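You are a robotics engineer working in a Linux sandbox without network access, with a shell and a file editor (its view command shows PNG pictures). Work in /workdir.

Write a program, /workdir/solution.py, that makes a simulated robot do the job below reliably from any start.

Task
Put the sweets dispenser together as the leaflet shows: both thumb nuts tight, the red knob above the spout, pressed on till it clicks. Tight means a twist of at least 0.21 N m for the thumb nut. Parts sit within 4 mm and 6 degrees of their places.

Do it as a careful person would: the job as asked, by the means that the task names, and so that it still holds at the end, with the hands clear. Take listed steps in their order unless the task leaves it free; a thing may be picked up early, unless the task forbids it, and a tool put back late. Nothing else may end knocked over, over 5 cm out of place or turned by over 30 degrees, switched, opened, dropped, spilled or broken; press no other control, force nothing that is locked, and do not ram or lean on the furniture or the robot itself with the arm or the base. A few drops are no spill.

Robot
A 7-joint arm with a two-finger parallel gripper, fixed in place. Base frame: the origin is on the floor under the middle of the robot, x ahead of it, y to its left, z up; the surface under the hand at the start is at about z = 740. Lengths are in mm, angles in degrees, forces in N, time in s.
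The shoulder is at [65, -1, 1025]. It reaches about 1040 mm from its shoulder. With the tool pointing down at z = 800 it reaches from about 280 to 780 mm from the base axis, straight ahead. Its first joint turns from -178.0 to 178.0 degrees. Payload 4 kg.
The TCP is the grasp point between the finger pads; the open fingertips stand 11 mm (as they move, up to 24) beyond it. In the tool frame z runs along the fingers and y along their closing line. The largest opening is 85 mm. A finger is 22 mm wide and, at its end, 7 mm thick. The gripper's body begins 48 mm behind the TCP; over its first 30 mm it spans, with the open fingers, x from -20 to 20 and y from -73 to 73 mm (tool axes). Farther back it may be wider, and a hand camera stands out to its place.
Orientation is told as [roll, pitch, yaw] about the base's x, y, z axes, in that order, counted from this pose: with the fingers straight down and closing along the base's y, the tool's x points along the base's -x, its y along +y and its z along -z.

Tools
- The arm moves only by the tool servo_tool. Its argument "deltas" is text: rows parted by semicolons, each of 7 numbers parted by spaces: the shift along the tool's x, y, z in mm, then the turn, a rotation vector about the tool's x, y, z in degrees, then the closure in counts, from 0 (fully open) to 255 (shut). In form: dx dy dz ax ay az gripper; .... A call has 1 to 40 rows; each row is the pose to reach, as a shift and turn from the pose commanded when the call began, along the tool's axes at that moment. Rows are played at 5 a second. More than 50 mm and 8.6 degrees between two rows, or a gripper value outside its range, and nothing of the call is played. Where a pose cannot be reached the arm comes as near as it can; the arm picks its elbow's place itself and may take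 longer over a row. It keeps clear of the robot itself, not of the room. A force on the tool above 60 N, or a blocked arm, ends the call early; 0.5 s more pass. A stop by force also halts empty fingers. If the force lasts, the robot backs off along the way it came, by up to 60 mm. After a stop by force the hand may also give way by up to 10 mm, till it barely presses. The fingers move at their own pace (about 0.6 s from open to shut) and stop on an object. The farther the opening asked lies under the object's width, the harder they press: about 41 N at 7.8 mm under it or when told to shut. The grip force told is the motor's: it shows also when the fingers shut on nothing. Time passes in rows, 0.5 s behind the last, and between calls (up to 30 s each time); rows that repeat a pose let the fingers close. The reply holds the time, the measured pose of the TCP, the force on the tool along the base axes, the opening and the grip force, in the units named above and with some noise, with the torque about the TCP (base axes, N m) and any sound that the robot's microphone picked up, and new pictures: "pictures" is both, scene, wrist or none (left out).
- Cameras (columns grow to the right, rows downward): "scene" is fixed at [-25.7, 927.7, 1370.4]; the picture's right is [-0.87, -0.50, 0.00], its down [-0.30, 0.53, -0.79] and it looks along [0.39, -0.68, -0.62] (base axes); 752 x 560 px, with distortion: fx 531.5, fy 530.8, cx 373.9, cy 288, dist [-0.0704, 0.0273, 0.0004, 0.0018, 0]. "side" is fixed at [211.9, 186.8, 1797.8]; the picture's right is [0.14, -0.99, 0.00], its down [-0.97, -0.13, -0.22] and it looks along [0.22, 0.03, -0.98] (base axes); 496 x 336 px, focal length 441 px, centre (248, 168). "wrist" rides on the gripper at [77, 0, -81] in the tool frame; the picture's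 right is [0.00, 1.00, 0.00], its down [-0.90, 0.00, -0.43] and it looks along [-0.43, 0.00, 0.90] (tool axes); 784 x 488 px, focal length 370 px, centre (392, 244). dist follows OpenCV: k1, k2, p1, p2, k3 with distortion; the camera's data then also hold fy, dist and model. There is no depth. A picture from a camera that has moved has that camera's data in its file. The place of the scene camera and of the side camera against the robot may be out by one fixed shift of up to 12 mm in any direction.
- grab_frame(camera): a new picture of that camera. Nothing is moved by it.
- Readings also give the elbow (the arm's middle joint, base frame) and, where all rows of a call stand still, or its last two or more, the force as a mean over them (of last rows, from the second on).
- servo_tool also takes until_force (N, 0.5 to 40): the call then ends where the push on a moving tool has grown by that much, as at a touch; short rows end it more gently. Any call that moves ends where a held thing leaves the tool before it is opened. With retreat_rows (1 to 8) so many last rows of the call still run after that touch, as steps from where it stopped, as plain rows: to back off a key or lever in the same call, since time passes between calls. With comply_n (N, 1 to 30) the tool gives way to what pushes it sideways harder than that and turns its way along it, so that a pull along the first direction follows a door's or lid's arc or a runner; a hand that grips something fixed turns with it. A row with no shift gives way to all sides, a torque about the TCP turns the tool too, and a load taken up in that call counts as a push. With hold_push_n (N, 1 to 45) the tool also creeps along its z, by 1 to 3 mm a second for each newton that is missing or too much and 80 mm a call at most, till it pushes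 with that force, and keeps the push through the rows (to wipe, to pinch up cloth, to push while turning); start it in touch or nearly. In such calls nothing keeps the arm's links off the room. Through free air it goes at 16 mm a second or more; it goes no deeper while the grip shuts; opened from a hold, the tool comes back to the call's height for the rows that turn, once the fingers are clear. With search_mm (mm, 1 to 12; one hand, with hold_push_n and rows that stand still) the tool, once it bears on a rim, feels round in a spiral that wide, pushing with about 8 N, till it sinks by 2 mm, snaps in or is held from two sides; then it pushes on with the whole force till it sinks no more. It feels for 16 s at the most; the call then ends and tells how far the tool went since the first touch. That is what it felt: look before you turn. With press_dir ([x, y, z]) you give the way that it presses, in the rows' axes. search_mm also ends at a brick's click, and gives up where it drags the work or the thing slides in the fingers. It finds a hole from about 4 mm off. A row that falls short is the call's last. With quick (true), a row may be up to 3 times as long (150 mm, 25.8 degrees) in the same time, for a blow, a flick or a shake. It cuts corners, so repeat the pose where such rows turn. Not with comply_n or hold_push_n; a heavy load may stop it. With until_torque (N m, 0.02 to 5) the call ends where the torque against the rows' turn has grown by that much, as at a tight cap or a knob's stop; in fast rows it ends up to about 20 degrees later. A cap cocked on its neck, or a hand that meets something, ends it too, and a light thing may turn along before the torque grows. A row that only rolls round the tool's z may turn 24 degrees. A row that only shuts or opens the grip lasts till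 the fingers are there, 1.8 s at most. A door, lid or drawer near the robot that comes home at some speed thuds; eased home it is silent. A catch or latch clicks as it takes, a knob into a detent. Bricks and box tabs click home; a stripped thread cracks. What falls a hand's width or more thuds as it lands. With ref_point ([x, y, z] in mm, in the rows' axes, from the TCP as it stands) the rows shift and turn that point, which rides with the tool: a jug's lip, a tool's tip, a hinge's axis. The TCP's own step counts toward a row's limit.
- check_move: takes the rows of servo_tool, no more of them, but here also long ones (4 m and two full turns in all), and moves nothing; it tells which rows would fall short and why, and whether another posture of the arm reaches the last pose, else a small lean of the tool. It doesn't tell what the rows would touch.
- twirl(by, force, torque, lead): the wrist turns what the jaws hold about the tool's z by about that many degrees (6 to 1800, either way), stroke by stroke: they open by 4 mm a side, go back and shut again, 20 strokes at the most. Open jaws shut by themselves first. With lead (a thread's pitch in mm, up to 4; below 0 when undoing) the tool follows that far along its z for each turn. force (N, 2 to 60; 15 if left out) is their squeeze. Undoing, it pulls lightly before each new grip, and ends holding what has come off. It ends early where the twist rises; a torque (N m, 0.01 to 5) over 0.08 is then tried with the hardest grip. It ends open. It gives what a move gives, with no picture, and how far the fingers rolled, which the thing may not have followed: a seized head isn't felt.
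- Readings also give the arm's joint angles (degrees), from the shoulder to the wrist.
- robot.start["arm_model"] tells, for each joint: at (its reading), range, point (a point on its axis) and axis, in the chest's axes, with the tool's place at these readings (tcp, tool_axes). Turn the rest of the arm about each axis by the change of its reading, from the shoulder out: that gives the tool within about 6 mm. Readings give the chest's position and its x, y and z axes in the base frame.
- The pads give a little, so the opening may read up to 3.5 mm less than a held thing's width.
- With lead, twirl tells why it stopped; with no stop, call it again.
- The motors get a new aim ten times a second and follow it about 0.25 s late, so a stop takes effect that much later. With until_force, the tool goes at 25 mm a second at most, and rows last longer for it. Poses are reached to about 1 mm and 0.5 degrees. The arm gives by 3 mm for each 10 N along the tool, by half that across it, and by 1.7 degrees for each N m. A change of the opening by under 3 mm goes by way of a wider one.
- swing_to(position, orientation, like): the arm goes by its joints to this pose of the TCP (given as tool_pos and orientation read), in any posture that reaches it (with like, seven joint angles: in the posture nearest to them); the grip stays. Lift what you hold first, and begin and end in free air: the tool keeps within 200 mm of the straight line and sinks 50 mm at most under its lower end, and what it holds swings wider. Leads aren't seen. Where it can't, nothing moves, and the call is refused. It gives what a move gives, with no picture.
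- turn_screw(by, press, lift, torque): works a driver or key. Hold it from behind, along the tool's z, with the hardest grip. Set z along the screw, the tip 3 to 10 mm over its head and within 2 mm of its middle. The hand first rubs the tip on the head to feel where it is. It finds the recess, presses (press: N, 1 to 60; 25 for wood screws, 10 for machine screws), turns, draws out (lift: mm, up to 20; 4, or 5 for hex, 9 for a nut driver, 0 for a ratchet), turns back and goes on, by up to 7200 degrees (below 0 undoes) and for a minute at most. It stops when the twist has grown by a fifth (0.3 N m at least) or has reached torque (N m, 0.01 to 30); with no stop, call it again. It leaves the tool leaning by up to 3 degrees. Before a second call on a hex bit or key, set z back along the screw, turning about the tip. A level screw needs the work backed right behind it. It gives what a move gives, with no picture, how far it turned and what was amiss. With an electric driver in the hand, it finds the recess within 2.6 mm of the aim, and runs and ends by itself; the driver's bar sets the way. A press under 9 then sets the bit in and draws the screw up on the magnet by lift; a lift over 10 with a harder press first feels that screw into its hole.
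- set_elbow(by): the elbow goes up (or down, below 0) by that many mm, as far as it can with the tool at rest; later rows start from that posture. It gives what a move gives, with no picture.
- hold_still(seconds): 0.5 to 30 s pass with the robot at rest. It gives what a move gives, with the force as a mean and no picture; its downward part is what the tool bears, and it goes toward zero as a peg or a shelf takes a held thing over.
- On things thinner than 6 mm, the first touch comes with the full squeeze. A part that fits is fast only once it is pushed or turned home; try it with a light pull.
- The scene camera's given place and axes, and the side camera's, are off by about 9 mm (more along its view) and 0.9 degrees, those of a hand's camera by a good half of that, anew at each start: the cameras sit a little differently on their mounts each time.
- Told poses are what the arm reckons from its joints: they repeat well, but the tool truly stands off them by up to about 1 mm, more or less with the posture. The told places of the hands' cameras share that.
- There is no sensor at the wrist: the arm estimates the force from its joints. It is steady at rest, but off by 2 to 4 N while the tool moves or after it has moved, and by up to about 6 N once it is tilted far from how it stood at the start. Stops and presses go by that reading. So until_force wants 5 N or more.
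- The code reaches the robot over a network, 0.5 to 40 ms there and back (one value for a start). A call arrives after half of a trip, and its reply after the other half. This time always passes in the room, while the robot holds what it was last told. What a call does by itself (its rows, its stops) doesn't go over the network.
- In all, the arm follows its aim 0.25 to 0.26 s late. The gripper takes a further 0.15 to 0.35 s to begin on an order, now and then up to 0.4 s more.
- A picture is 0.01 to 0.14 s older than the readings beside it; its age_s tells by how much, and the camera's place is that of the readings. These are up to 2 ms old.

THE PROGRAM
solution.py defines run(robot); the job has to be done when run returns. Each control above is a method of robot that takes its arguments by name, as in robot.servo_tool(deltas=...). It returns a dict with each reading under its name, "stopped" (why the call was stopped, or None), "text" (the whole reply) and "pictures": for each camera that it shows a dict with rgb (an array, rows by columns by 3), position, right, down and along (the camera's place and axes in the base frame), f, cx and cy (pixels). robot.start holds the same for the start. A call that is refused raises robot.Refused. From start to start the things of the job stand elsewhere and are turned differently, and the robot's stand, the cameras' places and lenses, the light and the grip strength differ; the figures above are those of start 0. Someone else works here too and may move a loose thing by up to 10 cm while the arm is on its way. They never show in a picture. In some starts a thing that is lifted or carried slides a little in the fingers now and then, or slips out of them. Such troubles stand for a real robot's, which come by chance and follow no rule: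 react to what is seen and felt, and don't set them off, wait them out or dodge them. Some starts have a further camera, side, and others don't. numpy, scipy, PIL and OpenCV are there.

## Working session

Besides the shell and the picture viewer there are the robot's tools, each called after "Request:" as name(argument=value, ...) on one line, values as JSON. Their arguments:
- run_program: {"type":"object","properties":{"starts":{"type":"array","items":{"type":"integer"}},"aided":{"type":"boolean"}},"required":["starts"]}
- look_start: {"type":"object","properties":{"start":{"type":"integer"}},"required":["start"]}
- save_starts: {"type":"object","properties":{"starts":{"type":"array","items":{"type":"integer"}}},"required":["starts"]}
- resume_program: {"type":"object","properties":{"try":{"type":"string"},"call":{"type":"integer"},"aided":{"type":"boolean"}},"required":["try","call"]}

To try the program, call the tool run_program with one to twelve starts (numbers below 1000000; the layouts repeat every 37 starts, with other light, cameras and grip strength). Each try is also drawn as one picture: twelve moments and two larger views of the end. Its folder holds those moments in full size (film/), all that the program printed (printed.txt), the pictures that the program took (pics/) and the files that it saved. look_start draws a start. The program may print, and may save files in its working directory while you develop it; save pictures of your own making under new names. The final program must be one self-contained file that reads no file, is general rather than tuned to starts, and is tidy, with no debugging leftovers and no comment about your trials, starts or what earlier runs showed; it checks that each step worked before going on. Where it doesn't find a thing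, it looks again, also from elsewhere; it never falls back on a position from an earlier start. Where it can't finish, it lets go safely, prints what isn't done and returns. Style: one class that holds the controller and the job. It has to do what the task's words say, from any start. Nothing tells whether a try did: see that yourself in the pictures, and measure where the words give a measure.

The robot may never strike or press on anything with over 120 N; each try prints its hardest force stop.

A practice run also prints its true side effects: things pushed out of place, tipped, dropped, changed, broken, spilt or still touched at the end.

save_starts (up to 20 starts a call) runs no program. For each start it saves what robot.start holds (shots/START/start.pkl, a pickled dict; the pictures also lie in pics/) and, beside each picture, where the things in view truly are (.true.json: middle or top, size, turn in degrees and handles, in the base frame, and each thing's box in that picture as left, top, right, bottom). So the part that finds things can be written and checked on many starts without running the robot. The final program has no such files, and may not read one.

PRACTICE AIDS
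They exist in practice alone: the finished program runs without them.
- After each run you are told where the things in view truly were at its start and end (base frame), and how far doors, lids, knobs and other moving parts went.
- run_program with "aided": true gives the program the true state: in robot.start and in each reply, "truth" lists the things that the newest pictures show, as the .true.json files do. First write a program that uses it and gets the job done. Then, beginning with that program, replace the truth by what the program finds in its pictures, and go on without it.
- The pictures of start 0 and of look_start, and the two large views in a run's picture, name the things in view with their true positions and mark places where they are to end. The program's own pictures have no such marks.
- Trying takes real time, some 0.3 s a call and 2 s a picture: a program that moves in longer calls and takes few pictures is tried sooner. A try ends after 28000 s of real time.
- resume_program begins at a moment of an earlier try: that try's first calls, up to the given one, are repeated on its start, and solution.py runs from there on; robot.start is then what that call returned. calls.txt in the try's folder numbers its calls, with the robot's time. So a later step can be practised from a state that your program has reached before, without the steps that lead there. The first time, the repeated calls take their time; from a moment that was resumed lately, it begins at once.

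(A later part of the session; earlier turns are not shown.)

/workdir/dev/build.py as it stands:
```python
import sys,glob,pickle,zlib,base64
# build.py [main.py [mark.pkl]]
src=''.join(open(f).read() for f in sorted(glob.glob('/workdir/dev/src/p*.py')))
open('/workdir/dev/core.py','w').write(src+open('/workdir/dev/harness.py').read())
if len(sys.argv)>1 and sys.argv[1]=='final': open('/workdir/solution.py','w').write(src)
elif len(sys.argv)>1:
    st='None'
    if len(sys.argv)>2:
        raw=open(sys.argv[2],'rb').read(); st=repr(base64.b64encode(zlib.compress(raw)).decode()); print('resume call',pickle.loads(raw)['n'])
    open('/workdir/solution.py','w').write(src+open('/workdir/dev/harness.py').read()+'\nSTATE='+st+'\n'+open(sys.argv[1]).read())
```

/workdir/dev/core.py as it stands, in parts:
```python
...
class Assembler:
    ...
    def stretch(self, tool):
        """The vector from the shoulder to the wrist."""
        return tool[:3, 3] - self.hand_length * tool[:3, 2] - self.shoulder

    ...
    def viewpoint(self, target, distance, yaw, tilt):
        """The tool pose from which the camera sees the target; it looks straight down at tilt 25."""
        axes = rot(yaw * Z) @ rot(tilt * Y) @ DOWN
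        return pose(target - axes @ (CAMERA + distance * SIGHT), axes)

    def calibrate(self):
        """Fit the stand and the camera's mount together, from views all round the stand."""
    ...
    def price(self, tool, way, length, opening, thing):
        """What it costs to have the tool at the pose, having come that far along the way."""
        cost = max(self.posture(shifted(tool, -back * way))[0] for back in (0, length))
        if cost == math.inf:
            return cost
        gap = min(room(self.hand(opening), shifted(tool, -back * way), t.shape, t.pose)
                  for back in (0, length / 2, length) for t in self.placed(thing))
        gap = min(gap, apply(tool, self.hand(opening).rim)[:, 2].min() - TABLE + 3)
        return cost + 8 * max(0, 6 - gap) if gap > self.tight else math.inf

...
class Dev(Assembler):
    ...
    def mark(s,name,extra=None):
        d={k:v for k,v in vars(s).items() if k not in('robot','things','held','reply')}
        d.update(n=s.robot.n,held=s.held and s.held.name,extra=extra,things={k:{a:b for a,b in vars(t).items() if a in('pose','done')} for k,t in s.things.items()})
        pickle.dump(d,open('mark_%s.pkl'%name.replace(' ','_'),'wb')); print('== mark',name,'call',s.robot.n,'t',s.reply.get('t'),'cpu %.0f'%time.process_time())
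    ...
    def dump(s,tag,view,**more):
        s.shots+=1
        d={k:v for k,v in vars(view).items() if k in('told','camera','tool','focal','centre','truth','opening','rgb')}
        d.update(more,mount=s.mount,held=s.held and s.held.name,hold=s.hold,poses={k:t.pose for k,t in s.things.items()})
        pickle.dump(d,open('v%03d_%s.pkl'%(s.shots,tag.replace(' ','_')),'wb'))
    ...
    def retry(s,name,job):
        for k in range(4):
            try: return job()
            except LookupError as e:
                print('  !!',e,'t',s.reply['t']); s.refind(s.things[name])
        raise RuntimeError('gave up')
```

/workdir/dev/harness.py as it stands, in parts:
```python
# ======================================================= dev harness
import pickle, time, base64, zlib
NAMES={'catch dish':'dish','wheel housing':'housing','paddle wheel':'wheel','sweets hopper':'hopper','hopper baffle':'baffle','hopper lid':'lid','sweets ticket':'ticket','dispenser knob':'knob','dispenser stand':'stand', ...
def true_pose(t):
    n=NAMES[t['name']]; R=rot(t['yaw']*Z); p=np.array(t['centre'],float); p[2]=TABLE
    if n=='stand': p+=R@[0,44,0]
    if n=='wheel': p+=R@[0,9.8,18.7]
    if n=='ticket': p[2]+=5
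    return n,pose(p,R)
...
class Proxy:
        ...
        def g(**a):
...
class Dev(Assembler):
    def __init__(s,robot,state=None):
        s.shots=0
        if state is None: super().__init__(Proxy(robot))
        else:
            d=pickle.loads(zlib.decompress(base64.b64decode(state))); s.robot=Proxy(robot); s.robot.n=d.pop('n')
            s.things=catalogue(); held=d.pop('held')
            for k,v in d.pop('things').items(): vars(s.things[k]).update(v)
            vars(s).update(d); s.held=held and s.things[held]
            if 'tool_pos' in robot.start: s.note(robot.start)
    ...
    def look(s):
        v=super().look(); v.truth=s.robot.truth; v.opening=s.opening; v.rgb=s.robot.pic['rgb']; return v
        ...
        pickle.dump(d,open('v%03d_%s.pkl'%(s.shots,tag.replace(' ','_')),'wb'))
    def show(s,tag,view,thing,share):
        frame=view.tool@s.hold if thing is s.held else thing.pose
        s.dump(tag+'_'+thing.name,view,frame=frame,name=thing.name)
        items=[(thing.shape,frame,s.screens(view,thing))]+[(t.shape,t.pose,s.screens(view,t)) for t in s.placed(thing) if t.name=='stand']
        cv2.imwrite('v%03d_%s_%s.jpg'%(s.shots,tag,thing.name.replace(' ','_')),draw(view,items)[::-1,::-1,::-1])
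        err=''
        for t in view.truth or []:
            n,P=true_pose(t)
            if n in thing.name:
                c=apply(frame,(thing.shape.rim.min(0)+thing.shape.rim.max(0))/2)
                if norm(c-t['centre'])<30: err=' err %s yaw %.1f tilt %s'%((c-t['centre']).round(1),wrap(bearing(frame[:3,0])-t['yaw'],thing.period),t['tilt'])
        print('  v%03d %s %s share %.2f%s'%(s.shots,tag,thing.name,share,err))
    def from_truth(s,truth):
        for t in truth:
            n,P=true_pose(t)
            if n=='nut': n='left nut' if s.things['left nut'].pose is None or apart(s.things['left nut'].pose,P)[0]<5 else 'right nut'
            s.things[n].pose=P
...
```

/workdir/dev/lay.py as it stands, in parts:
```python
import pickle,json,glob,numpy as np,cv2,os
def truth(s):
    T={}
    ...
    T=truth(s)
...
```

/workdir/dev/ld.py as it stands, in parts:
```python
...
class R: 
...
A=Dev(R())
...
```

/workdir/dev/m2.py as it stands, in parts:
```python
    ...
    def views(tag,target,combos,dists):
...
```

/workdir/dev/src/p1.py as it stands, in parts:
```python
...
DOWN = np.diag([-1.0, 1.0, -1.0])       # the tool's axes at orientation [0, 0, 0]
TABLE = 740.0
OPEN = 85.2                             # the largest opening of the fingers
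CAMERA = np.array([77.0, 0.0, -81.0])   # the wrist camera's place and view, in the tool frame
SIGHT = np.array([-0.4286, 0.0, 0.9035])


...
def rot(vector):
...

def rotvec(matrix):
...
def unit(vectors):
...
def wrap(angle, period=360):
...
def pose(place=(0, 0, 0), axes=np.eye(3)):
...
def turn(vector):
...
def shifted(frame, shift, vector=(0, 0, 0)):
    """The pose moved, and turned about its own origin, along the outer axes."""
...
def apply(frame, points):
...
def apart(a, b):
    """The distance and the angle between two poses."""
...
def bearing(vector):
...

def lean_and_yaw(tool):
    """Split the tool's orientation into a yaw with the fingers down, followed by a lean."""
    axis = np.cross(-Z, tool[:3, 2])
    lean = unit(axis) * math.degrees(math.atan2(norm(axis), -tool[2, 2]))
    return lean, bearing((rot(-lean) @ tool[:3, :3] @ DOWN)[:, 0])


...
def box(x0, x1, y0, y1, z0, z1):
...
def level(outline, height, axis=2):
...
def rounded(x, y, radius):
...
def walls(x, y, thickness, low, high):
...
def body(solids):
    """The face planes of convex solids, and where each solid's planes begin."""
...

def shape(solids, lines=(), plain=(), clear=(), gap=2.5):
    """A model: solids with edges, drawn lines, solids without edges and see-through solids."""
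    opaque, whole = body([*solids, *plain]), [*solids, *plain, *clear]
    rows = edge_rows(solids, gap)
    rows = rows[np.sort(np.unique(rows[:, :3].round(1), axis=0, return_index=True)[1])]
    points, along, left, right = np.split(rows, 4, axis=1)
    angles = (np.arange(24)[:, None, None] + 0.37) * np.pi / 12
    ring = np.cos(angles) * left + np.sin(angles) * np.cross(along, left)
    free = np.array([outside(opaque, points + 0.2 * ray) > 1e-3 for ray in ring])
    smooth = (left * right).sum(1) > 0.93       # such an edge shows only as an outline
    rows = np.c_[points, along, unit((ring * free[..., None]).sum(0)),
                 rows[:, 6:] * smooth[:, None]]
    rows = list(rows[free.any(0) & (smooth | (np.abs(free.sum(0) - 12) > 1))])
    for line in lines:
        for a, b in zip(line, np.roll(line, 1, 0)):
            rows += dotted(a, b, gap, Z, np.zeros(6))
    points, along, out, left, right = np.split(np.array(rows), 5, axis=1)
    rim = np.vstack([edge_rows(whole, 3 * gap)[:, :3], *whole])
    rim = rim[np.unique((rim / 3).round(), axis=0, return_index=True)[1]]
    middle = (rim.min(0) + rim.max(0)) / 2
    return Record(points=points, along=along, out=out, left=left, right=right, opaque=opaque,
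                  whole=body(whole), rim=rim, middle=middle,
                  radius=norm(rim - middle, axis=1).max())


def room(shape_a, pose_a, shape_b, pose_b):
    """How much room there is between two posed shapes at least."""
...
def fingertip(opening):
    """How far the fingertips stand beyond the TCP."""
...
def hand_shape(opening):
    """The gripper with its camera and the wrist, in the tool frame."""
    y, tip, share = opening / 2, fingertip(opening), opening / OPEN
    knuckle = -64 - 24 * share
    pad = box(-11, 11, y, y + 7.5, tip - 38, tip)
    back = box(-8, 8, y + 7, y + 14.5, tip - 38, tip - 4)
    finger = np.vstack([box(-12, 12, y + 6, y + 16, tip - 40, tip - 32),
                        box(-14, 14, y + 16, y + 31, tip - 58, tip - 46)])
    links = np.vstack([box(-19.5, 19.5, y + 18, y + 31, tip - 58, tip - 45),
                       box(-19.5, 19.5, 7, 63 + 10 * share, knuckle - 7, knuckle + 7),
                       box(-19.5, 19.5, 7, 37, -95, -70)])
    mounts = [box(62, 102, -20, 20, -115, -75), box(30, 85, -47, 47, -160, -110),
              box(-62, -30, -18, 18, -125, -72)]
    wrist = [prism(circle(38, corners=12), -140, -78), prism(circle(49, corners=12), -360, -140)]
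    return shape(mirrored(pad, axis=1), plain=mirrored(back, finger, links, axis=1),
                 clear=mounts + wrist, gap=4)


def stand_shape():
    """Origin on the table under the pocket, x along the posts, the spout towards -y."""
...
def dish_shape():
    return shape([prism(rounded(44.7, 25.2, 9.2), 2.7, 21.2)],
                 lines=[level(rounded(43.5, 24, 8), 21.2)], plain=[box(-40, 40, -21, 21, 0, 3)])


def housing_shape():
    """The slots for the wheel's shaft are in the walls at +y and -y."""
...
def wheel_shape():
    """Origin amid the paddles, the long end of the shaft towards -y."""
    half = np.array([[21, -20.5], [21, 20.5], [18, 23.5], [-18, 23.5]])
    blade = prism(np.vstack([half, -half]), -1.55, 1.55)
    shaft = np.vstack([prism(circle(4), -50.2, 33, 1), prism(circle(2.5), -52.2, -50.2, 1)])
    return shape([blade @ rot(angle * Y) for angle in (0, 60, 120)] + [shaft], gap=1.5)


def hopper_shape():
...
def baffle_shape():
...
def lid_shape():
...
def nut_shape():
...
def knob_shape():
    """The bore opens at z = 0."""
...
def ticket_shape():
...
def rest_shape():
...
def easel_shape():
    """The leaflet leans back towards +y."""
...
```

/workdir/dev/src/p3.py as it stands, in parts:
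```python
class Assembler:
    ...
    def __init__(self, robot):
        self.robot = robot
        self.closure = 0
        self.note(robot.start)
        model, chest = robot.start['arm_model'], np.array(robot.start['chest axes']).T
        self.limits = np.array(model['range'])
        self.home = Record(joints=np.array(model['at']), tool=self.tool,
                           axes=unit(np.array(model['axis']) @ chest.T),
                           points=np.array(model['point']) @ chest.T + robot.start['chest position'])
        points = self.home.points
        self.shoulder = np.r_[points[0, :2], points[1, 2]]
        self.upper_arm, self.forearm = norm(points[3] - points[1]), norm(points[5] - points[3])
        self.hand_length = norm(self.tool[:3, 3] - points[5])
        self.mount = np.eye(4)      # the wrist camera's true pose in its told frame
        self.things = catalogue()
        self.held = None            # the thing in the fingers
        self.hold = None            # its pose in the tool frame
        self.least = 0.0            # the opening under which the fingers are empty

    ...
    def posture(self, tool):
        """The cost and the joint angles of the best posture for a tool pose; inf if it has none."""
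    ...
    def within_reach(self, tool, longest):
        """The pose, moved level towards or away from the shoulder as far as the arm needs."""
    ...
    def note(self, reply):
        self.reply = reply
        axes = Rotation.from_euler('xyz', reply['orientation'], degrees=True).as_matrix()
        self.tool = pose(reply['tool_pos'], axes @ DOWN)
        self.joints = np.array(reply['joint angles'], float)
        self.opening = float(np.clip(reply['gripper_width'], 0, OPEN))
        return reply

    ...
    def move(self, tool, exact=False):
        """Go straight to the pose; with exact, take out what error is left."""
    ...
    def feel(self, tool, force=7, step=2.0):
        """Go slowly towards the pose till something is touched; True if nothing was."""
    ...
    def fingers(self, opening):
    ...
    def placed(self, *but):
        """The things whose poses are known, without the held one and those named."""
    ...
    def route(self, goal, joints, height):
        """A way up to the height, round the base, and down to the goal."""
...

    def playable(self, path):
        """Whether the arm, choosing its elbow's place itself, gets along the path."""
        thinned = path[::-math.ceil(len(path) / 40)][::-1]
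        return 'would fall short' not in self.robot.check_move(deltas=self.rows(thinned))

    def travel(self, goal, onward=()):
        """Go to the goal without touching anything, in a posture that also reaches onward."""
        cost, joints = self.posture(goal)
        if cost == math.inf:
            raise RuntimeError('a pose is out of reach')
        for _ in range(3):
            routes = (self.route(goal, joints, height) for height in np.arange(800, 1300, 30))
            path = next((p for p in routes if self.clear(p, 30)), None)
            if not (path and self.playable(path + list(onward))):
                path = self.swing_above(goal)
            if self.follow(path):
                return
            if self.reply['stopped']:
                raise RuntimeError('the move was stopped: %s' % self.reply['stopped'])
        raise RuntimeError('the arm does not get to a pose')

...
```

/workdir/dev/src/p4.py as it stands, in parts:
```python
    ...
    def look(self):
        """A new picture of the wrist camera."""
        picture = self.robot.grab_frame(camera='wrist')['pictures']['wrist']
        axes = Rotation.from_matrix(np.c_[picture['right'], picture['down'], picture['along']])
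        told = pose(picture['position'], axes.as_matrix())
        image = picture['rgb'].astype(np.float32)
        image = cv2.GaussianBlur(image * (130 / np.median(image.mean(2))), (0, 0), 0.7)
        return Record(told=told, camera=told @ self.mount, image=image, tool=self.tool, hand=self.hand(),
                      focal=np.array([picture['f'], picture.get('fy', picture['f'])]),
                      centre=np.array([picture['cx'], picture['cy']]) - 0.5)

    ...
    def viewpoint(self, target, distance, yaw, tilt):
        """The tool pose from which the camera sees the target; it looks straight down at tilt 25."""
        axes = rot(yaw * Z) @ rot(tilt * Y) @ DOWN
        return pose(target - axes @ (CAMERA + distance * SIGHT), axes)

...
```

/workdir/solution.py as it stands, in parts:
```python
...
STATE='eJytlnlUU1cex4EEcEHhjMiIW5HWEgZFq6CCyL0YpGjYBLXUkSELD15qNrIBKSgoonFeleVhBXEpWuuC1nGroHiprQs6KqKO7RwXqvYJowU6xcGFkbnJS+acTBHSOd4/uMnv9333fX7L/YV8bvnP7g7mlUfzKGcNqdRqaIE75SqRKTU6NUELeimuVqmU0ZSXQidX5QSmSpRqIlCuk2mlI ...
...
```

```bash
cd /workdir/dev; cp -r src src_ctx2; python3 - <<'E'
import re
p=open('src/p1.py').read()
p=p.replace('''CAMERA = np.array([77.0, 0.0, -81.0])   # the wrist camera's place and view, in the tool frame
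SIGHT = np.array([-0.4286, 0.0, 0.9035])
''','''CAMERA = np.array([[0, -0.9031, -0.4295, 77],   # the wrist camera's pose in the tool frame
                   [1, 0, 0, 0], [0, -0.4295, 0.9031, -81], [0, 0, 0, 1]])
''')
p=p.replace('''def shape(solids, lines=(), plain=(), clear=(), gap=2.5):
    """A model: solids with edges, drawn lines, solids without edges and see-through solids."""
    opaque, whole = body([*solids, *plain]), [*solids, *plain, *clear]
''','''def shape(solids, lines=(), plain=(), clear=(), bulk=None, gap=2.5):
    """A model: solids with edges, drawn lines, solids without edges and see-through solids.

    The hand keeps clear of all these solids or, if it is given, of the bulk.
    """
    opaque, whole = body([*solids, *plain]), bulk or [*solids, *plain, *clear]
''')
p=p.replace('''whole=body(whole), rim=rim, middle=middle,
''','''solids=[*solids, *plain], whole=body(whole), rim=rim, middle=middle,
''')
p=p.replace("box(-62, -30, -18, 18, -125, -72)","box(-62, -30, -18, 18, -125, -81)")
p=p.replace('''lines=[level(rounded(43.5, 24, 8), 21.2)], plain=[box(-40, 40, -21, 21, 0, 3)])''','''lines=[level(rounded(43.5, 24, 8), 21.2)], plain=[box(-40, 40, -21, 21, 0, 3)],
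                 bulk=[*walls(45, 25.5, 2, 0, 21.2), box(-45, 45, -25.5, 25.5, 0, 2.5)])''')
p=p.replace("for angle in (0, 60, 120)] + [shaft]","for angle in (30, 90, 150)] + [shaft]")
p=p.replace('"""Origin amid the paddles, the long end of the shaft towards -y."""','"""Origin amid the paddles, one of them upright, the long end of the shaft towards -y."""')
open('src/p1.py','w').write(p)
p=open('src/p4.py').read()
p=p.replace('''        image = picture['rgb'].astype(np.float32)
''','''        self.bias += (told @ inv(CAMERA) - self.tool)[:3, 3]
        self.note(self.reply)
        image = picture['rgb'].astype(np.float32)
''')
p=p.replace("axes @ (CAMERA + distance * SIGHT)","axes @ apply(CAMERA, distance * Z)")
open('src/p4.py','w').write(p)
p=open('src/p3.py').read()
p=p.replace('''        self.closure = 0
''','''        self.closure = 0
        self.bias = np.zeros(3)     # what the camera's told place adds to the tool's told place
''',1)
p=p.replace("pose(reply['tool_pos'], axes @ DOWN)","pose(reply['tool_pos'] + self.bias, axes @ DOWN)")
p=p.replace('''        for _ in range(3):
            routes = (self.route(goal, joints, height) for height in np.arange(800, 1300, 30))
''','''        for _ in range(3):
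            heights = np.arange(self.cruising_height(goal), 1300, 25)
            routes = (self.route(goal, joints, height) for height in heights)
''')
p=p.replace('''    def playable(self, path):''','''    def cruising_height(self, goal):
        """A height that clears the loose things, wherever someone may have put them."""
        if norm((goal - self.tool)[:2, 3]) < 50:
            return TABLE
        tops = [apply(t.pose, t.shape.rim)[:, 2].max() for t in self.placed() if t.grips and not t.done]
        hang = apply(self.hold, self.held.shape.rim)[:, 2].max() if self.held else 0
        return max(tops, default=TABLE) + 15 + max(hang, 25)

    def playable(self, path):''')
open('src/p3.py','w').write(p)
E
cat > src/p1b.py <<'E'


def pinch(centre, axis, width, opening, depths, cost=0):
    """Grips from all round whose pads close along the axis, the tips so deep beyond the centre."""
    grips = []
    for side, lean, depth in product((1, -1), range(0, 360, 15), depths):
        ahead = rot(lean * axis) @ (-X if axis[2] else -Z)
        tool = pose(centre + ahead * (depth - fingertip(width)),
                    np.c_[np.cross(side * axis, ahead), side * axis, ahead])
        grips.append(Record(tool=tool, width=width, opening=opening,
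                            cost=cost + 4 * (depths[0] - depth)))
    return grips


def catalogue():
    """The things, the parts among them in the leaflet's order.

    turns leave a thing's shape as it is; seat is a part's place in the stand's frame, way_in the
    length of its last straight way there, and base the thing that receives it.
    """
    def thing(name, model, colour, turns=180 * Z, seat=np.eye(4), way_in=0, base='stand', grips=()):
        grips = [g for g in grips
                 if all(room(hand_shape(g.opening), g.tool @ pose(-back * Z), model, np.eye(4)) > 1.5
                        for back in (0, 15, 40))]
        turns = [turn(i * turns) for i in range(round(360 / norm(turns)))]
        return name, Record(name=name, shape=model, colour=colour, turns=turns, seat=seat,
                            way_in=way_in, base=base, grips=grips, pose=None, done=False)

    nut_grips = pinch(9.5 * Z, Y, 27.5, 46, (4.5, 1, -2))
    return dict([
        thing('stand', stand_shape(), 'grey', 360 * Z),
        thing('leaflet', easel_shape(), 'grey', 360 * Z),
        thing('rest', rest_shape(), 'grey'),
        thing('dish', dish_shape(), 'grey', seat=pose([0, -98, 10.2]), way_in=6,
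              grips=pinch([0, -24.5, 15], Y, 2, 22, (7, 3, -1))
              + pinch([44, 0, 15], X, 2, 22, (7, 3, -1), 40) + pinch(12 * Z, Y, 51, 70, (6, 0), 60)),
        thing('housing', housing_shape(), 'grey', seat=pose(70 * Z), way_in=9,
              grips=pinch(36 * Z, X, 58, 78, (12, 4)) + pinch(36 * Z, Y, 58, 78, (12, 4), 10)),
        thing('wheel', wheel_shape(), 'blue', 60 * Y, pose(99.5 * Z), 45, 'housing',
              pinch(16 * Z, X, 3, 12, (6, 3, 0))),
        thing('hopper', hopper_shape(), 'red', seat=pose(123.3 * Z), way_in=12,
              grips=pinch(100 * Z, Y, 58, 80, (15, 8))
              + pinch([53.7, 0, 104], X, 2.5, 24, (16, 8, 0), 60)),
        thing('left nut', nut_shape(), 'yellow', 30 * Z, pose([-97, 0, 128.1]), 7, grips=nut_grips),
        thing('right nut', nut_shape(), 'yellow', 30 * Z, pose([97, 0, 128.1], rot(180 * Z)), 7,
              grips=nut_grips),
        thing('knob', knob_shape(), 'red', 30 * Z, pose([0, -32, 99.5], rot(90 * X)), 22, 'wheel',
              pinch(13 * Z, Y, 33, 52, (9, 5, 1))),
        thing('baffle', baffle_shape(), 'yellow', seat=pose(168.3 * Z), way_in=71, base='hopper',
              grips=pinch(50 * Z, X, 13.4, 34, (10, 5, 0)) + pinch(50 * Z, Y, 23.8, 40, (10, 5, 0), 30)
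              + pinch(8 * Z, Y, 49, 68, (5, 0), 80)),
        thing('lid', lid_shape(), 'red', seat=pose(228.8 * Z), way_in=9, base='hopper',
              grips=pinch(21 * Z, Y, 14.6, 36, (7, 3, -1)) + pinch(10 * Z, Y, 61.5, 80, (8, 3), 80)),
        thing('ticket', ticket_shape(), 'grey', seat=pose(240.8 * Z), way_in=17, base='lid',
              grips=pinch(38 * Z, Y, 3, 26, (11, 6, 0)))])
E
cat > src/p5.py <<'E'

    # ------------------------------------------------------------ planning

    def price(self, tool, way, length, opening, thing):
        """What it costs to have the tool at the pose, having come that far along the way."""
        hand, others = self.hand(opening), self.placed(thing)
        gap = apply(tool, hand.rim)[:, 2].min() - TABLE + 3
        if gap < 5:
            return math.inf
        cost = max(self.posture(shifted(tool, -back * way))[0] for back in (0, length))
        if cost < math.inf:
            gap = min(gap, *(room(hand, shifted(tool, -back * way), t.shape, t.pose)
                             for back in (0, length / 2, length) for t in others))
        return cost + 8 * max(0, 7 - gap) if gap > 0.5 else math.inf

    def plan(self, thing, grips, endings):
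        """The cheapest way to move a thing with one of the grips, or None.

        endings(grip) lists where the thing may go: a cost, its pose, and the way in and its length.
        """
        def cheapest(options, opening, bound):
            best = bound, None
            for cost, frame, way, length in sorted(
                    ((cost + 0.75 * slant(-(frame @ grip.tool)[:3, 2]), frame, *rest)
                     for cost, frame, *rest in options if (frame @ grip.tool)[2, 2] < -0.3),
                    key=lambda option: option[0]):
                if cost < best[0]:
                    cost += self.price(frame @ grip.tool, way, length, opening, thing)
                    best = min(best, (cost, frame), key=lambda pair: pair[0])
            return best

        best, starts = Record(cost=math.inf), [thing.pose @ spin for spin in thing.turns]
        for grip in sorted(grips, key=lambda g: g.cost + min(slant(-(s @ g.tool)[:3, 2])
                                                             for s in starts)):
            cost, start = cheapest([(grip.cost, s, (s @ grip.tool)[:3, 2], 60) for s in starts],
                                   grip.opening, best.cost)
            if start is not None:
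                more, goal = cheapest(endings(grip), grip.width + 8, best.cost - cost)
                if goal is not None:
                    best = Record(cost=cost + more, grip=grip, start=start, goal=goal)
        return best if best.cost < math.inf else None

    def seat(self, thing):
        """Where a part belongs, given how the thing that receives it stands."""
        base = self.things[thing.base]
        yaw = bearing(base.pose[:3, 1]) - 90
        return pose(base.pose[:3, 3], rot(yaw * Z)) @ inv(base.seat) @ thing.seat

    def plan_fitting(self, thing):
        """How to take a part straight to its seat; a nut's only grip lets the hand turn it."""
        seat, grips, turns = self.seat(thing), thing.grips, thing.turns
        if 'nut' in thing.name:
            seat, grips, turns = shifted(seat, 6 * Z), grips[:1], turns[:1]
        endings = [(0, seat @ spin, -seat[:3, 2], thing.way_in + 25) for spin in turns]
        return self.plan(thing, grips, lambda grip: endings)

    def plan_moving(self, thing):
        """How to put a thing down at a free and handy spot, as nearly upright as can be."""
        spot = self.free_spot(thing)

        def endings(grip):
            found = []
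            for lean in range(-60, 61, 15):
                axes = rot(lean * Y) @ DOWN @ grip.tool[:3, :3].T
                tilt, low = slant(axes[:, 2]), (thing.shape.rim @ axes[2]).min()
                centred = pose(-axes @ thing.shape.middle * [1, 1, 0] - low * Z, axes)
                found += [(6 * tilt, pose(spot, rot(yaw * Z)) @ centred, -Z, 40)
                          for yaw in range(0, 360, 45)]
            return found

        return self.plan(thing, thing.grips, endings)

    def free_spot(self, thing):
        """The spot on the table, at a handy distance, with the most room round it."""
        def merit(spot):
            gap = min(norm((apply(t.pose, t.shape.rim) - spot)[:, :2], axis=1).min()
                      for t in self.placed(thing))
            return (min(gap - thing.shape.radius, 110) - 0.25 * abs(norm(spot[:2]) - 520)
                    - 0.05 * norm(spot - thing.pose[:3, 3]))

        spots = [rot(side * Z) @ [radius, 0, TABLE]
                 for side in range(-180, 180, 4) for radius in range(400, 700, 25)]
        return max((s for s in spots if (self.area @ [*s[:2], 1]).max() < 0), key=merit)

    # ------------------------------------------------------------ handling

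    def place_again(self, thing, spread, reaches=(10, 8, 6, 4, 3, 2, 2)):
        """Look, and fit a thing that rests on the table; it has to be where it was thought to be."""
        lean, yaw = 4 * (thing.name == 'ticket'), spread * (len(thing.turns) < 12)
        frame, share = self.fit(thing, thing.pose, [self.look()], [spread, spread, 0, lean, lean, yaw],
                                reaches)
        if share < 0.5:
            raise LookupError('the %s is not where it was' % thing.name)
        thing.pose = frame

    def pick(self, thing, plan):
        grip, thing.pose = plan.grip, plan.start
        tool = thing.pose @ grip.tool
        self.fingers(grip.opening)
        hovers = [tool @ pose(-back * Z) for back in (110, 85, 60)]
        self.travel(next(t for t in hovers if self.posture(t)[0] < math.inf), [tool])
        self.place_again(thing, 5)
        self.feel(thing.pose @ grip.tool @ pose(-28 * Z), 10, 5)
        self.place_again(thing, 2, (6, 4, 3, 2, 2))
        tool = thing.pose @ grip.tool
        self.move(tool @ pose(-28 * Z), exact=True)
        if not self.feel(tool, 10, 3) and apart(self.tool, tool)[0] > 3:
            raise LookupError('the fingers met something on their way to the %s' % thing.name)
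        self.move(tool, exact=True)
        self.fingers(0)
        self.least = max(0.7, grip.width - 5)
        if not self.least < self.opening < grip.width + 5:
            raise LookupError('the fingers missed the %s' % thing.name)
        self.place_again(thing, 2, (6, 4, 3, 2, 2))
        self.held, self.hold = thing, inv(self.tool) @ thing.pose
        self.move(self.within_reach(shifted(self.tool, 30 * Z), 728))

    def inspect(self, view, slide=3.0):
        """Find how the held thing sits in the fingers: it may have slid or swung between them."""
        thing, closing = self.held, view.tool[:3, 1]
        across = unit(np.cross(closing, Z))
        frame, share = self.fit(thing, view.tool @ self.hold, [view],
                                [max(1, slide * (thing.name == 'knob')), 0.7, slide, 0.7, 3, 0.7],
                                (14, 10, 8, 6, 4, 3, 2, 2),
                                apply(view.tool, (fingertip(self.opening) - 6) * Z),
                                np.c_[across, closing, np.cross(across, closing)])
        self.hold = inv(view.tool) @ frame
        return share

    def follow_stand(self, view, thing):
        """Fit the stand, with all that is on it, and then the thing that is to receive the part."""
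        stand, base = self.things['stand'], self.things[thing.base]
        frame, share = self.fit(stand, stand.pose, [view], [1.5, 1.5, 0, 0, 0, 0.5], (6, 4, 3, 2, 2))
        if share > 0.5:
            change = frame @ inv(stand.pose)
            for other in self.placed():
                if other.done or other is stand:
                    other.pose = change @ other.pose
        if base is not stand:
            frame, share = self.fit(base, base.pose, [view], [0.7, 0.7, 0, 0, 0, 0.7], (4, 3, 2, 2))
            if share > 0.5:
                base.pose = frame

    def carry(self, frame, exact=False):
        return self.move(frame @ inv(self.hold), exact)

    def put(self, thing, spin):
        """Bring the held part in to its seat; gives how far short of the seat it stopped."""
        def seat(back):
            return self.seat(thing) @ pose(back * Z) @ spin

        self.travel(seat(thing.way_in + 30) @ inv(self.hold), [seat(0) @ inv(self.hold)])
        self.inspect(self.look())
        self.carry(seat(thing.way_in + 10))
        view = self.look()
        self.inspect(view, 1.5)
        self.follow_stand(view, thing)
        self.carry(seat(thing.way_in + 4), exact=True)
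        self.feel(seat(-7) @ inv(self.hold), 7, 1.5)
        return (inv(seat(0)) @ self.tool @ self.hold)[2, 3]

    def release(self, width):
        thing, self.held = self.held, None
        thing.pose = self.tool @ self.hold
        self.fingers(width + 8)
        self.move(self.within_reach(self.tool @ pose(-55 * Z), 728))
E
python3 - <<'E'
p=open('/workdir/dev/src/p1.py').read()
p=p.replace('''def lean_and_yaw(tool):''','''def slant(vector):
    """The angle between a unit vector and the upward vertical."""
    return math.degrees(math.acos(max(-1, min(1, vector[2]))))


def lean_and_yaw(tool):''')
open('/workdir/dev/src/p1.py','w').write(p)
h=open('/workdir/dev/harness.py').read()
h=h.replace("if n=='wheel': p+=R@[0,9.8,18.7]","if n=='wheel': p+=R@[0,9.8,18.7]; R=R@rot(30*Y)")
h=h.replace("wrap(bearing(frame[:3,0])-t['yaw'],thing.period)","wrap(bearing(frame[:3,1])-90-t['yaw'],180 if len(thing.turns)<12 else 30)")
h=h.replace('''    def show(s,tag,view,thing,share):
        frame=view.tool@s.hold if thing is s.held else thing.pose
''','''    quiet=False
    def fit(s,thing,frame,views,*a,**k):
        new,share=super().fit(thing,frame,views,*a,**k)
        if not s.quiet: s.show(sys._getframe(1).f_code.co_name,views[-1],thing,share,new,frame,a,k)
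        return new,share
    def show(s,tag,view,thing,share,frame=None,old=None,a=None,k=None):
        if frame is None: frame=old=view.tool@s.hold if thing is s.held else thing.pose
''')
h=h.replace("frame=frame,name=thing.name)","frame=frame,name=thing.name,old=old,args=a,kw=k)")
h=h.replace("for t in s.placed(thing) if t.name=='stand']","for t in s.placed(thing) if t.name=='stand' and 0]")
h=h.replace("print('  v%03d %s %s share %.2f%s'%(s.shots,tag,thing.name,share,err))","print('  v%03d %s %s %.2f d %s %s%s'%(s.shots,tag,thing.name,share,(frame-old)[:3,3].round(1),rotvec(frame[:3,:3]@old[:3,:3].T).round(1),err))")
h=h.replace("import pickle, time","import sys, pickle, time\nnp.set_printoptions(suppress=True)\nimport time")
h=h.replace("def __init__(s,robot,state=None):\n        s.shots=0","def __init__(s,robot,state=None):\n        s.shots=0; s.bias=np.zeros(3)")
open('/workdir/dev/harness.py','w').write(h)
E
python3 build.py; cat > t.py <<'E'
import time; t0=time.time()
from ld import *
from lay import truth
print(time.time()-t0,{k:len(t.grips) for k,t in A.things.items()})
import sys
for s in map(int,sys.argv[1:]):
    for t in A.things.values(): t.pose=None; t.done=False
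    A.from_truth(truth(s)); 
    pts=np.array([t.pose[:2,3] for t in A.placed()]); A.area=ConvexHull(pts).equations
    out=[]; t0=time.time()
    for n,th in A.things.items():
        if not th.grips or th.pose is None: continue
        p=A.plan_fitting(th); tag=''
        if p is None: p=A.plan_moving(th); tag='MOVE'
        out.append('%s%s %s'%(n[:5],tag,p and '%d(%d,%d,%d)'%(p.cost,p.grip.cost,slant(-(p.start@p.grip.tool)[:3,2]),slant(-(p.goal@p.grip.tool)[:3,2]))))
        th.pose=A.seat(th); th.done=True
    print(s,'%.0fs'%(time.time()-t0),' '.join(out))
E
OMP_NUM_THREADS=1 python3 t.py 0 2 5 10 11 13 16 20 22 27 33 34 35
```

```text
3.6134209632873535 {'stand': 0, 'leaflet': 0, 'rest': 0, 'dish': 160, 'housing': 192, 'wheel': 8, 'hopper': 76, 'left nut': 144, 'right nut': 144, 'knob': 144, 'baffle': 324, 'lid': 122, 'ticket': 144}
0 6s dish 29(16,0,0) housi 1(0,0,0) wheel 88(24,33,15) hoppe 5(0,0,0) left  33(0,0,0) right 28(0,0,0) knob 167(32,59,41) baffl 3(0,0,0) lid 61(16,15,15) ticke 7(0,0,0)
2 11s dish 27(16,0,0) housi 0(0,0,0) wheel 91(24,33,15) hoppe 84(60,15,15) left  28(0,0,0) right 68(0,0,0) knob 154(32,30,64) baffl 6(0,0,0) lid 6(0,0,0) ticke 10(0,0,0)
5 9s dish 29(16,0,0) housi 3(0,0,0) wheel 61(12,29,0) hoppe 85(60,15,15) left  28(0,0,0) right 28(0,0,0) knob 173(32,59,29) baffl 3(0,0,0) lid 6(0,0,0) ticke 8(0,0,0)Traceback (most recent call last):
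  File "/workdir/dev/t.py", line 13, in <module>
    p=A.plan_fitting(th); tag=''
  File "/workdir/dev/core.py", line 802, in plan_fitting
    seat, grips, turns = self.seat(thing), thing.grips, thing.turns
                         ~~~~~~~~~^^^^^^^
  File "/workdir/dev/core.py", line 797, in seat
    yaw = bearing(base.pose[:3, 1]) - 90
                  ~~~~~~~~~^^^^^^^
TypeError: 'NoneType' object is not subscriptable
```

```bash
cd /workdir/dev; sed -i 's/pinch(16 \* Z, X, 3, 12, (6, 3, 0))/pinch(16 * Z, X, 3, 11, (4.5, 2, 0))/' src/p1b.py; sed -i 's/cost + 8 \* max(0, 7 - gap)/cost + 6 * max(0, 5 - gap)/' src/p5.py; python3 build.py
sed -i 's/if not th.grips or th.pose is None: continue/if not th.grips: continue\n        if th.pose is None: th.pose=A.seat(th); continue/' t.py; OMP_NUM_THREADS=1 python3 t.py 0 2 5 10 11 13 16 20 22 27 33 34 35
```

```text
2.883039951324463 {'stand': 0, 'leaflet': 0, 'rest': 0, 'dish': 160, 'housing': 192, 'wheel': 14, 'hopper': 76, 'left nut': 144, 'right nut': 144, 'knob': 144, 'baffle': 324, 'lid': 122, 'ticket': 144}
0 6s dish 23(16,0,0) housi 1(0,0,0) wheel 58(10,33,15) hoppe 5(0,0,0) left  15(0,0,0) right 10(0,0,0) knob 148(16,59,41) baffl 3(0,0,0) lid 48(16,15,15) ticke 7(0,0,0)
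2 9s dish 22(16,0,0) housi 0(0,0,0) wheel 61(10,33,15) hoppe 84(60,15,15) left  10(0,0,0) right 29(0,0,0) knob 135(16,45,52) baffl 6(0,0,0) lid 6(0,0,0) ticke 10(0,0,0)
5 7s dish 23(16,0,0) housi 3(0,0,0) wheel 33(0,29,0) hoppe 85(60,15,15) left  10(0,0,0) right 10(0,0,0) knob 154(16,59,29) baffl 3(0,0,0) lid 6(0,0,0) ticke 8(0,0,0)Traceback (most recent call last):
  File "/workdir/dev/t.py", line 14, in <module>
    p=A.plan_fitting(th); tag=''
  File "/workdir/dev/core.py", line 802, in plan_fitting
    seat, grips, turns = self.seat(thing), thing.grips, thing.turns
                         ~~~~~~~~~^^^^^^^
  File "/workdir/dev/core.py", line 797, in seat
    yaw = bearing(base.pose[:3, 1]) - 90
                  ~~~~~~~~~^^^^^^^
TypeError: 'NoneType' object is not subscriptable
```

```bash
cd /workdir/dev; cat > t2.py <<'E'
from ld import *
from lay import truth
A.from_truth(truth(0))
for n in('dish','housing'): A.things[n].pose=A.seat(A.things[n])
for n in ('wheel','lid'):
  th=A.things[n]
  for g in [g for g in th.grips if g.cost==0 and abs(g.tool[2,2])>.95]:
    r=[]
    for s in th.turns:
        T=th.pose@s@g.tool
        if T[2,2]<-.3: r.append((round(slant(-T[:3,2])),round(A.posture(T)[0],0),round(A.price(T,T[:3,2],60,g.opening,th),0)))
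    A.things['hopper'].pose=A.things['stand'].pose@A.things['hopper'].seat if n=='lid' else A.things['hopper'].pose
    T=A.seat(th)@g.tool
    print(n,g.tool[:3,2].round(2),r,A.posture(T),A.price(T,-Z,70,g.width+8,th))
print([len(truth(s)) for s in range(37)], [t['name'] for t in truth(10)])
E
OMP_NUM_THREADS=1 python3 t2.py
```

```text
wheel [ 0.  0. -1.] [(30, np.float64(15.0), inf), (30, inf, inf)] (np.float64(0.0758306185433014), array([46.1737565 , 38.64384531, -0.02883288, 83.93893597, -0.03838654,
       57.45341021, -1.17096161])) 0.0758306185434293
wheel [ 0.  0. -1.] [(30, np.float64(40.0), inf), (30, inf, inf)] (np.float64(53.55102747529416), array([ 29.55959304,  42.37171041, -29.33727342,  83.16322342,
        22.40996126,  60.27661162, 161.35466907])) 59.00705076232691
lid [ 0.  0. -1.] [(0, np.float64(1.0), np.float64(16.0)), (0, np.float64(40.0), np.float64(55.0))] (np.float64(4.453697023552383), array([46.22962922, 31.6233681 ,  0.03003245, 70.68508879,  0.02658798,
       77.73591697, 88.79428281])) 4.454123525336988
lid [ 0.  0. -1.] [(0, np.float64(40.0), inf), (0, np.float64(1.0), inf)] (np.float64(4.572380179404584), array([ 46.20280638,  31.5802292 ,  -0.00106964,  70.759971  ,
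        -0.04210333,  77.60437761, -91.19070509])) 4.573429202386209
[11, 13, 12, 11, 12, 11, 11, 11, 11, 11, 10, 11, 12, 11, 11, 11, 11, 12, 13, 11, 11, 12, 13, 13, 13, 11, 11, 11, 12, 11, 13, 11, 13, 11, 11, 12, 10] ['catch dish', 'dispenser knob', 'hopper baffle', 'hopper lid', 'paddle wheel', 'sweets hopper', 'sweets ticket', 'thumb nut', 'thumb nut', 'wheel housing']
```

```bash
cd /workdir/dev; cat > t2.py <<'E'
from ld import *
from lay import truth
A.from_truth(truth(0))
for n in('dish','housing'): A.things[n].pose=A.seat(A.things[n])
th=A.things['wheel']
for g in [g for g in th.grips if g.cost==0 and abs(g.tool[2,2])>.95]:
    for s in th.turns:
        T=th.pose@s@g.tool
        if T[2,2]<-.3: print(T[:3,2].round(2),[round(A.posture(T@pose(-b*Z))[0],0) for b in(0,60)],norm(A.stretch(T)),apply(T,A.hand(11).rim)[:,2].min()-TABLE,{t.name:round(room(A.hand(11),T,t.shape,t.pose)) for t in A.placed(th)})
E
OMP_NUM_THREADS=1 python3 t2.py
```

```text
[-0.27  0.42 -0.87] [np.float64(15.0), np.float64(13.0)] 539.1638537554968 21.996717426742975 {'stand': 90, 'dish': 158, 'housing': 137, 'hopper': 13, 'left nut': 186, 'right nut': 395, 'knob': 344, 'baffle': 191, 'lid': 191, 'ticket': 442}
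[ 0.27 -0.42 -0.87] [inf, inf] 784.7832017609888 21.996717426742975 {'stand': 132, 'dish': 202, 'housing': 218, 'hopper': 85, 'left nut': 222, 'right nut': 597, 'knob': 532, 'baffle': 358, 'lid': 393, 'ticket': 645}
[-0.27  0.42 -0.87] [np.float64(40.0), np.float64(41.0)] 539.1638537554968 21.996717426742975 {'stand': 90, 'dish': 162, 'housing': 137, 'hopper': 13, 'left nut': 165, 'right nut': 390, 'knob': 367, 'baffle': 187, 'lid': 196, 'ticket': 446}
[ 0.27 -0.42 -0.87] [inf, inf] 784.7832017609888 21.996717426742975 {'stand': 140, 'dish': 210, 'housing': 226, 'hopper': 85, 'left nut': 207, 'right nut': 592, 'knob': 545, 'baffle': 335, 'lid': 398, 'ticket': 648}
```

```bash
cd /workdir/dev; cat > m9.py <<'E'
def survey(a):
    a.views=[]
    sides=[-45,-5,35,75]
    if bearing(a.tool[:3,3])>15: sides=sides[::-1]
    for side in sides:
        T=a.viewpoint(rot(side*Z)@[620,0,TABLE],520,side+180,25.4)
        a.move(shifted(a.tool,max(0,1100-a.tool[2,3])*Z)); a.travel(T); v=a.look(); a.dump('survey',v); a.from_truth(v.truth)
    a.area=ConvexHull([t.pose[:2,3] for t in a.placed()]).equations
def run(robot):
    a=Dev(robot,STATE); survey(a)
    a.quiet=True; print('cal',a.calibrate(),a.mount[:3,3].round(1)); a.quiet=False
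    for name in('housing','wheel','hopper','knob','baffle','lid','ticket'):
        th=a.things[name]; a.mark('before '+name)
        def job():
            plan=a.plan_fitting(th); g=plan.grip
            print(name,'plan %d(%d,%d,%d)'%(plan.cost,g.cost,slant(-(plan.start@g.tool)[:3,2]),slant(-(plan.goal@g.tool)[:3,2])))
            spin=inv(a.seat(th))@plan.goal
            a.pick(th,plan); print('  width',a.opening,a.reply['finger_force'])
            short=a.put(th,spin); print('  SHORT %.1f'%short,a.reply['force'])
            a.inspect(a.look(),1)
            if name=='knob':
                a.mark('knob on')
                for f in (12,20):
                    a.feel(a.seat(th)@pose(-15*Z)@spin@inv(a.hold),f,1); print('  press',f,(inv(a.seat(th))@a.tool@a.hold)[:3,3].round(1),a.reply['force'])
                    if 'heard' in a.reply: break
            a.release(g.width); th.done=True
            th.pose,_=a.fit(th,th.pose,[a.look()],[2,2,1,2,2,2])
            print('  RESULT',(inv(a.seat(th)@spin)@th.pose)[:3,3].round(1),rotvec((inv(a.seat(th)@spin)@th.pose)[:3,:3]).round(1))
            th.pose=th.pose@inv(spin)
        a.retry(name,job)
E
python3 build.py m9.py
```

```text
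(no output)
```

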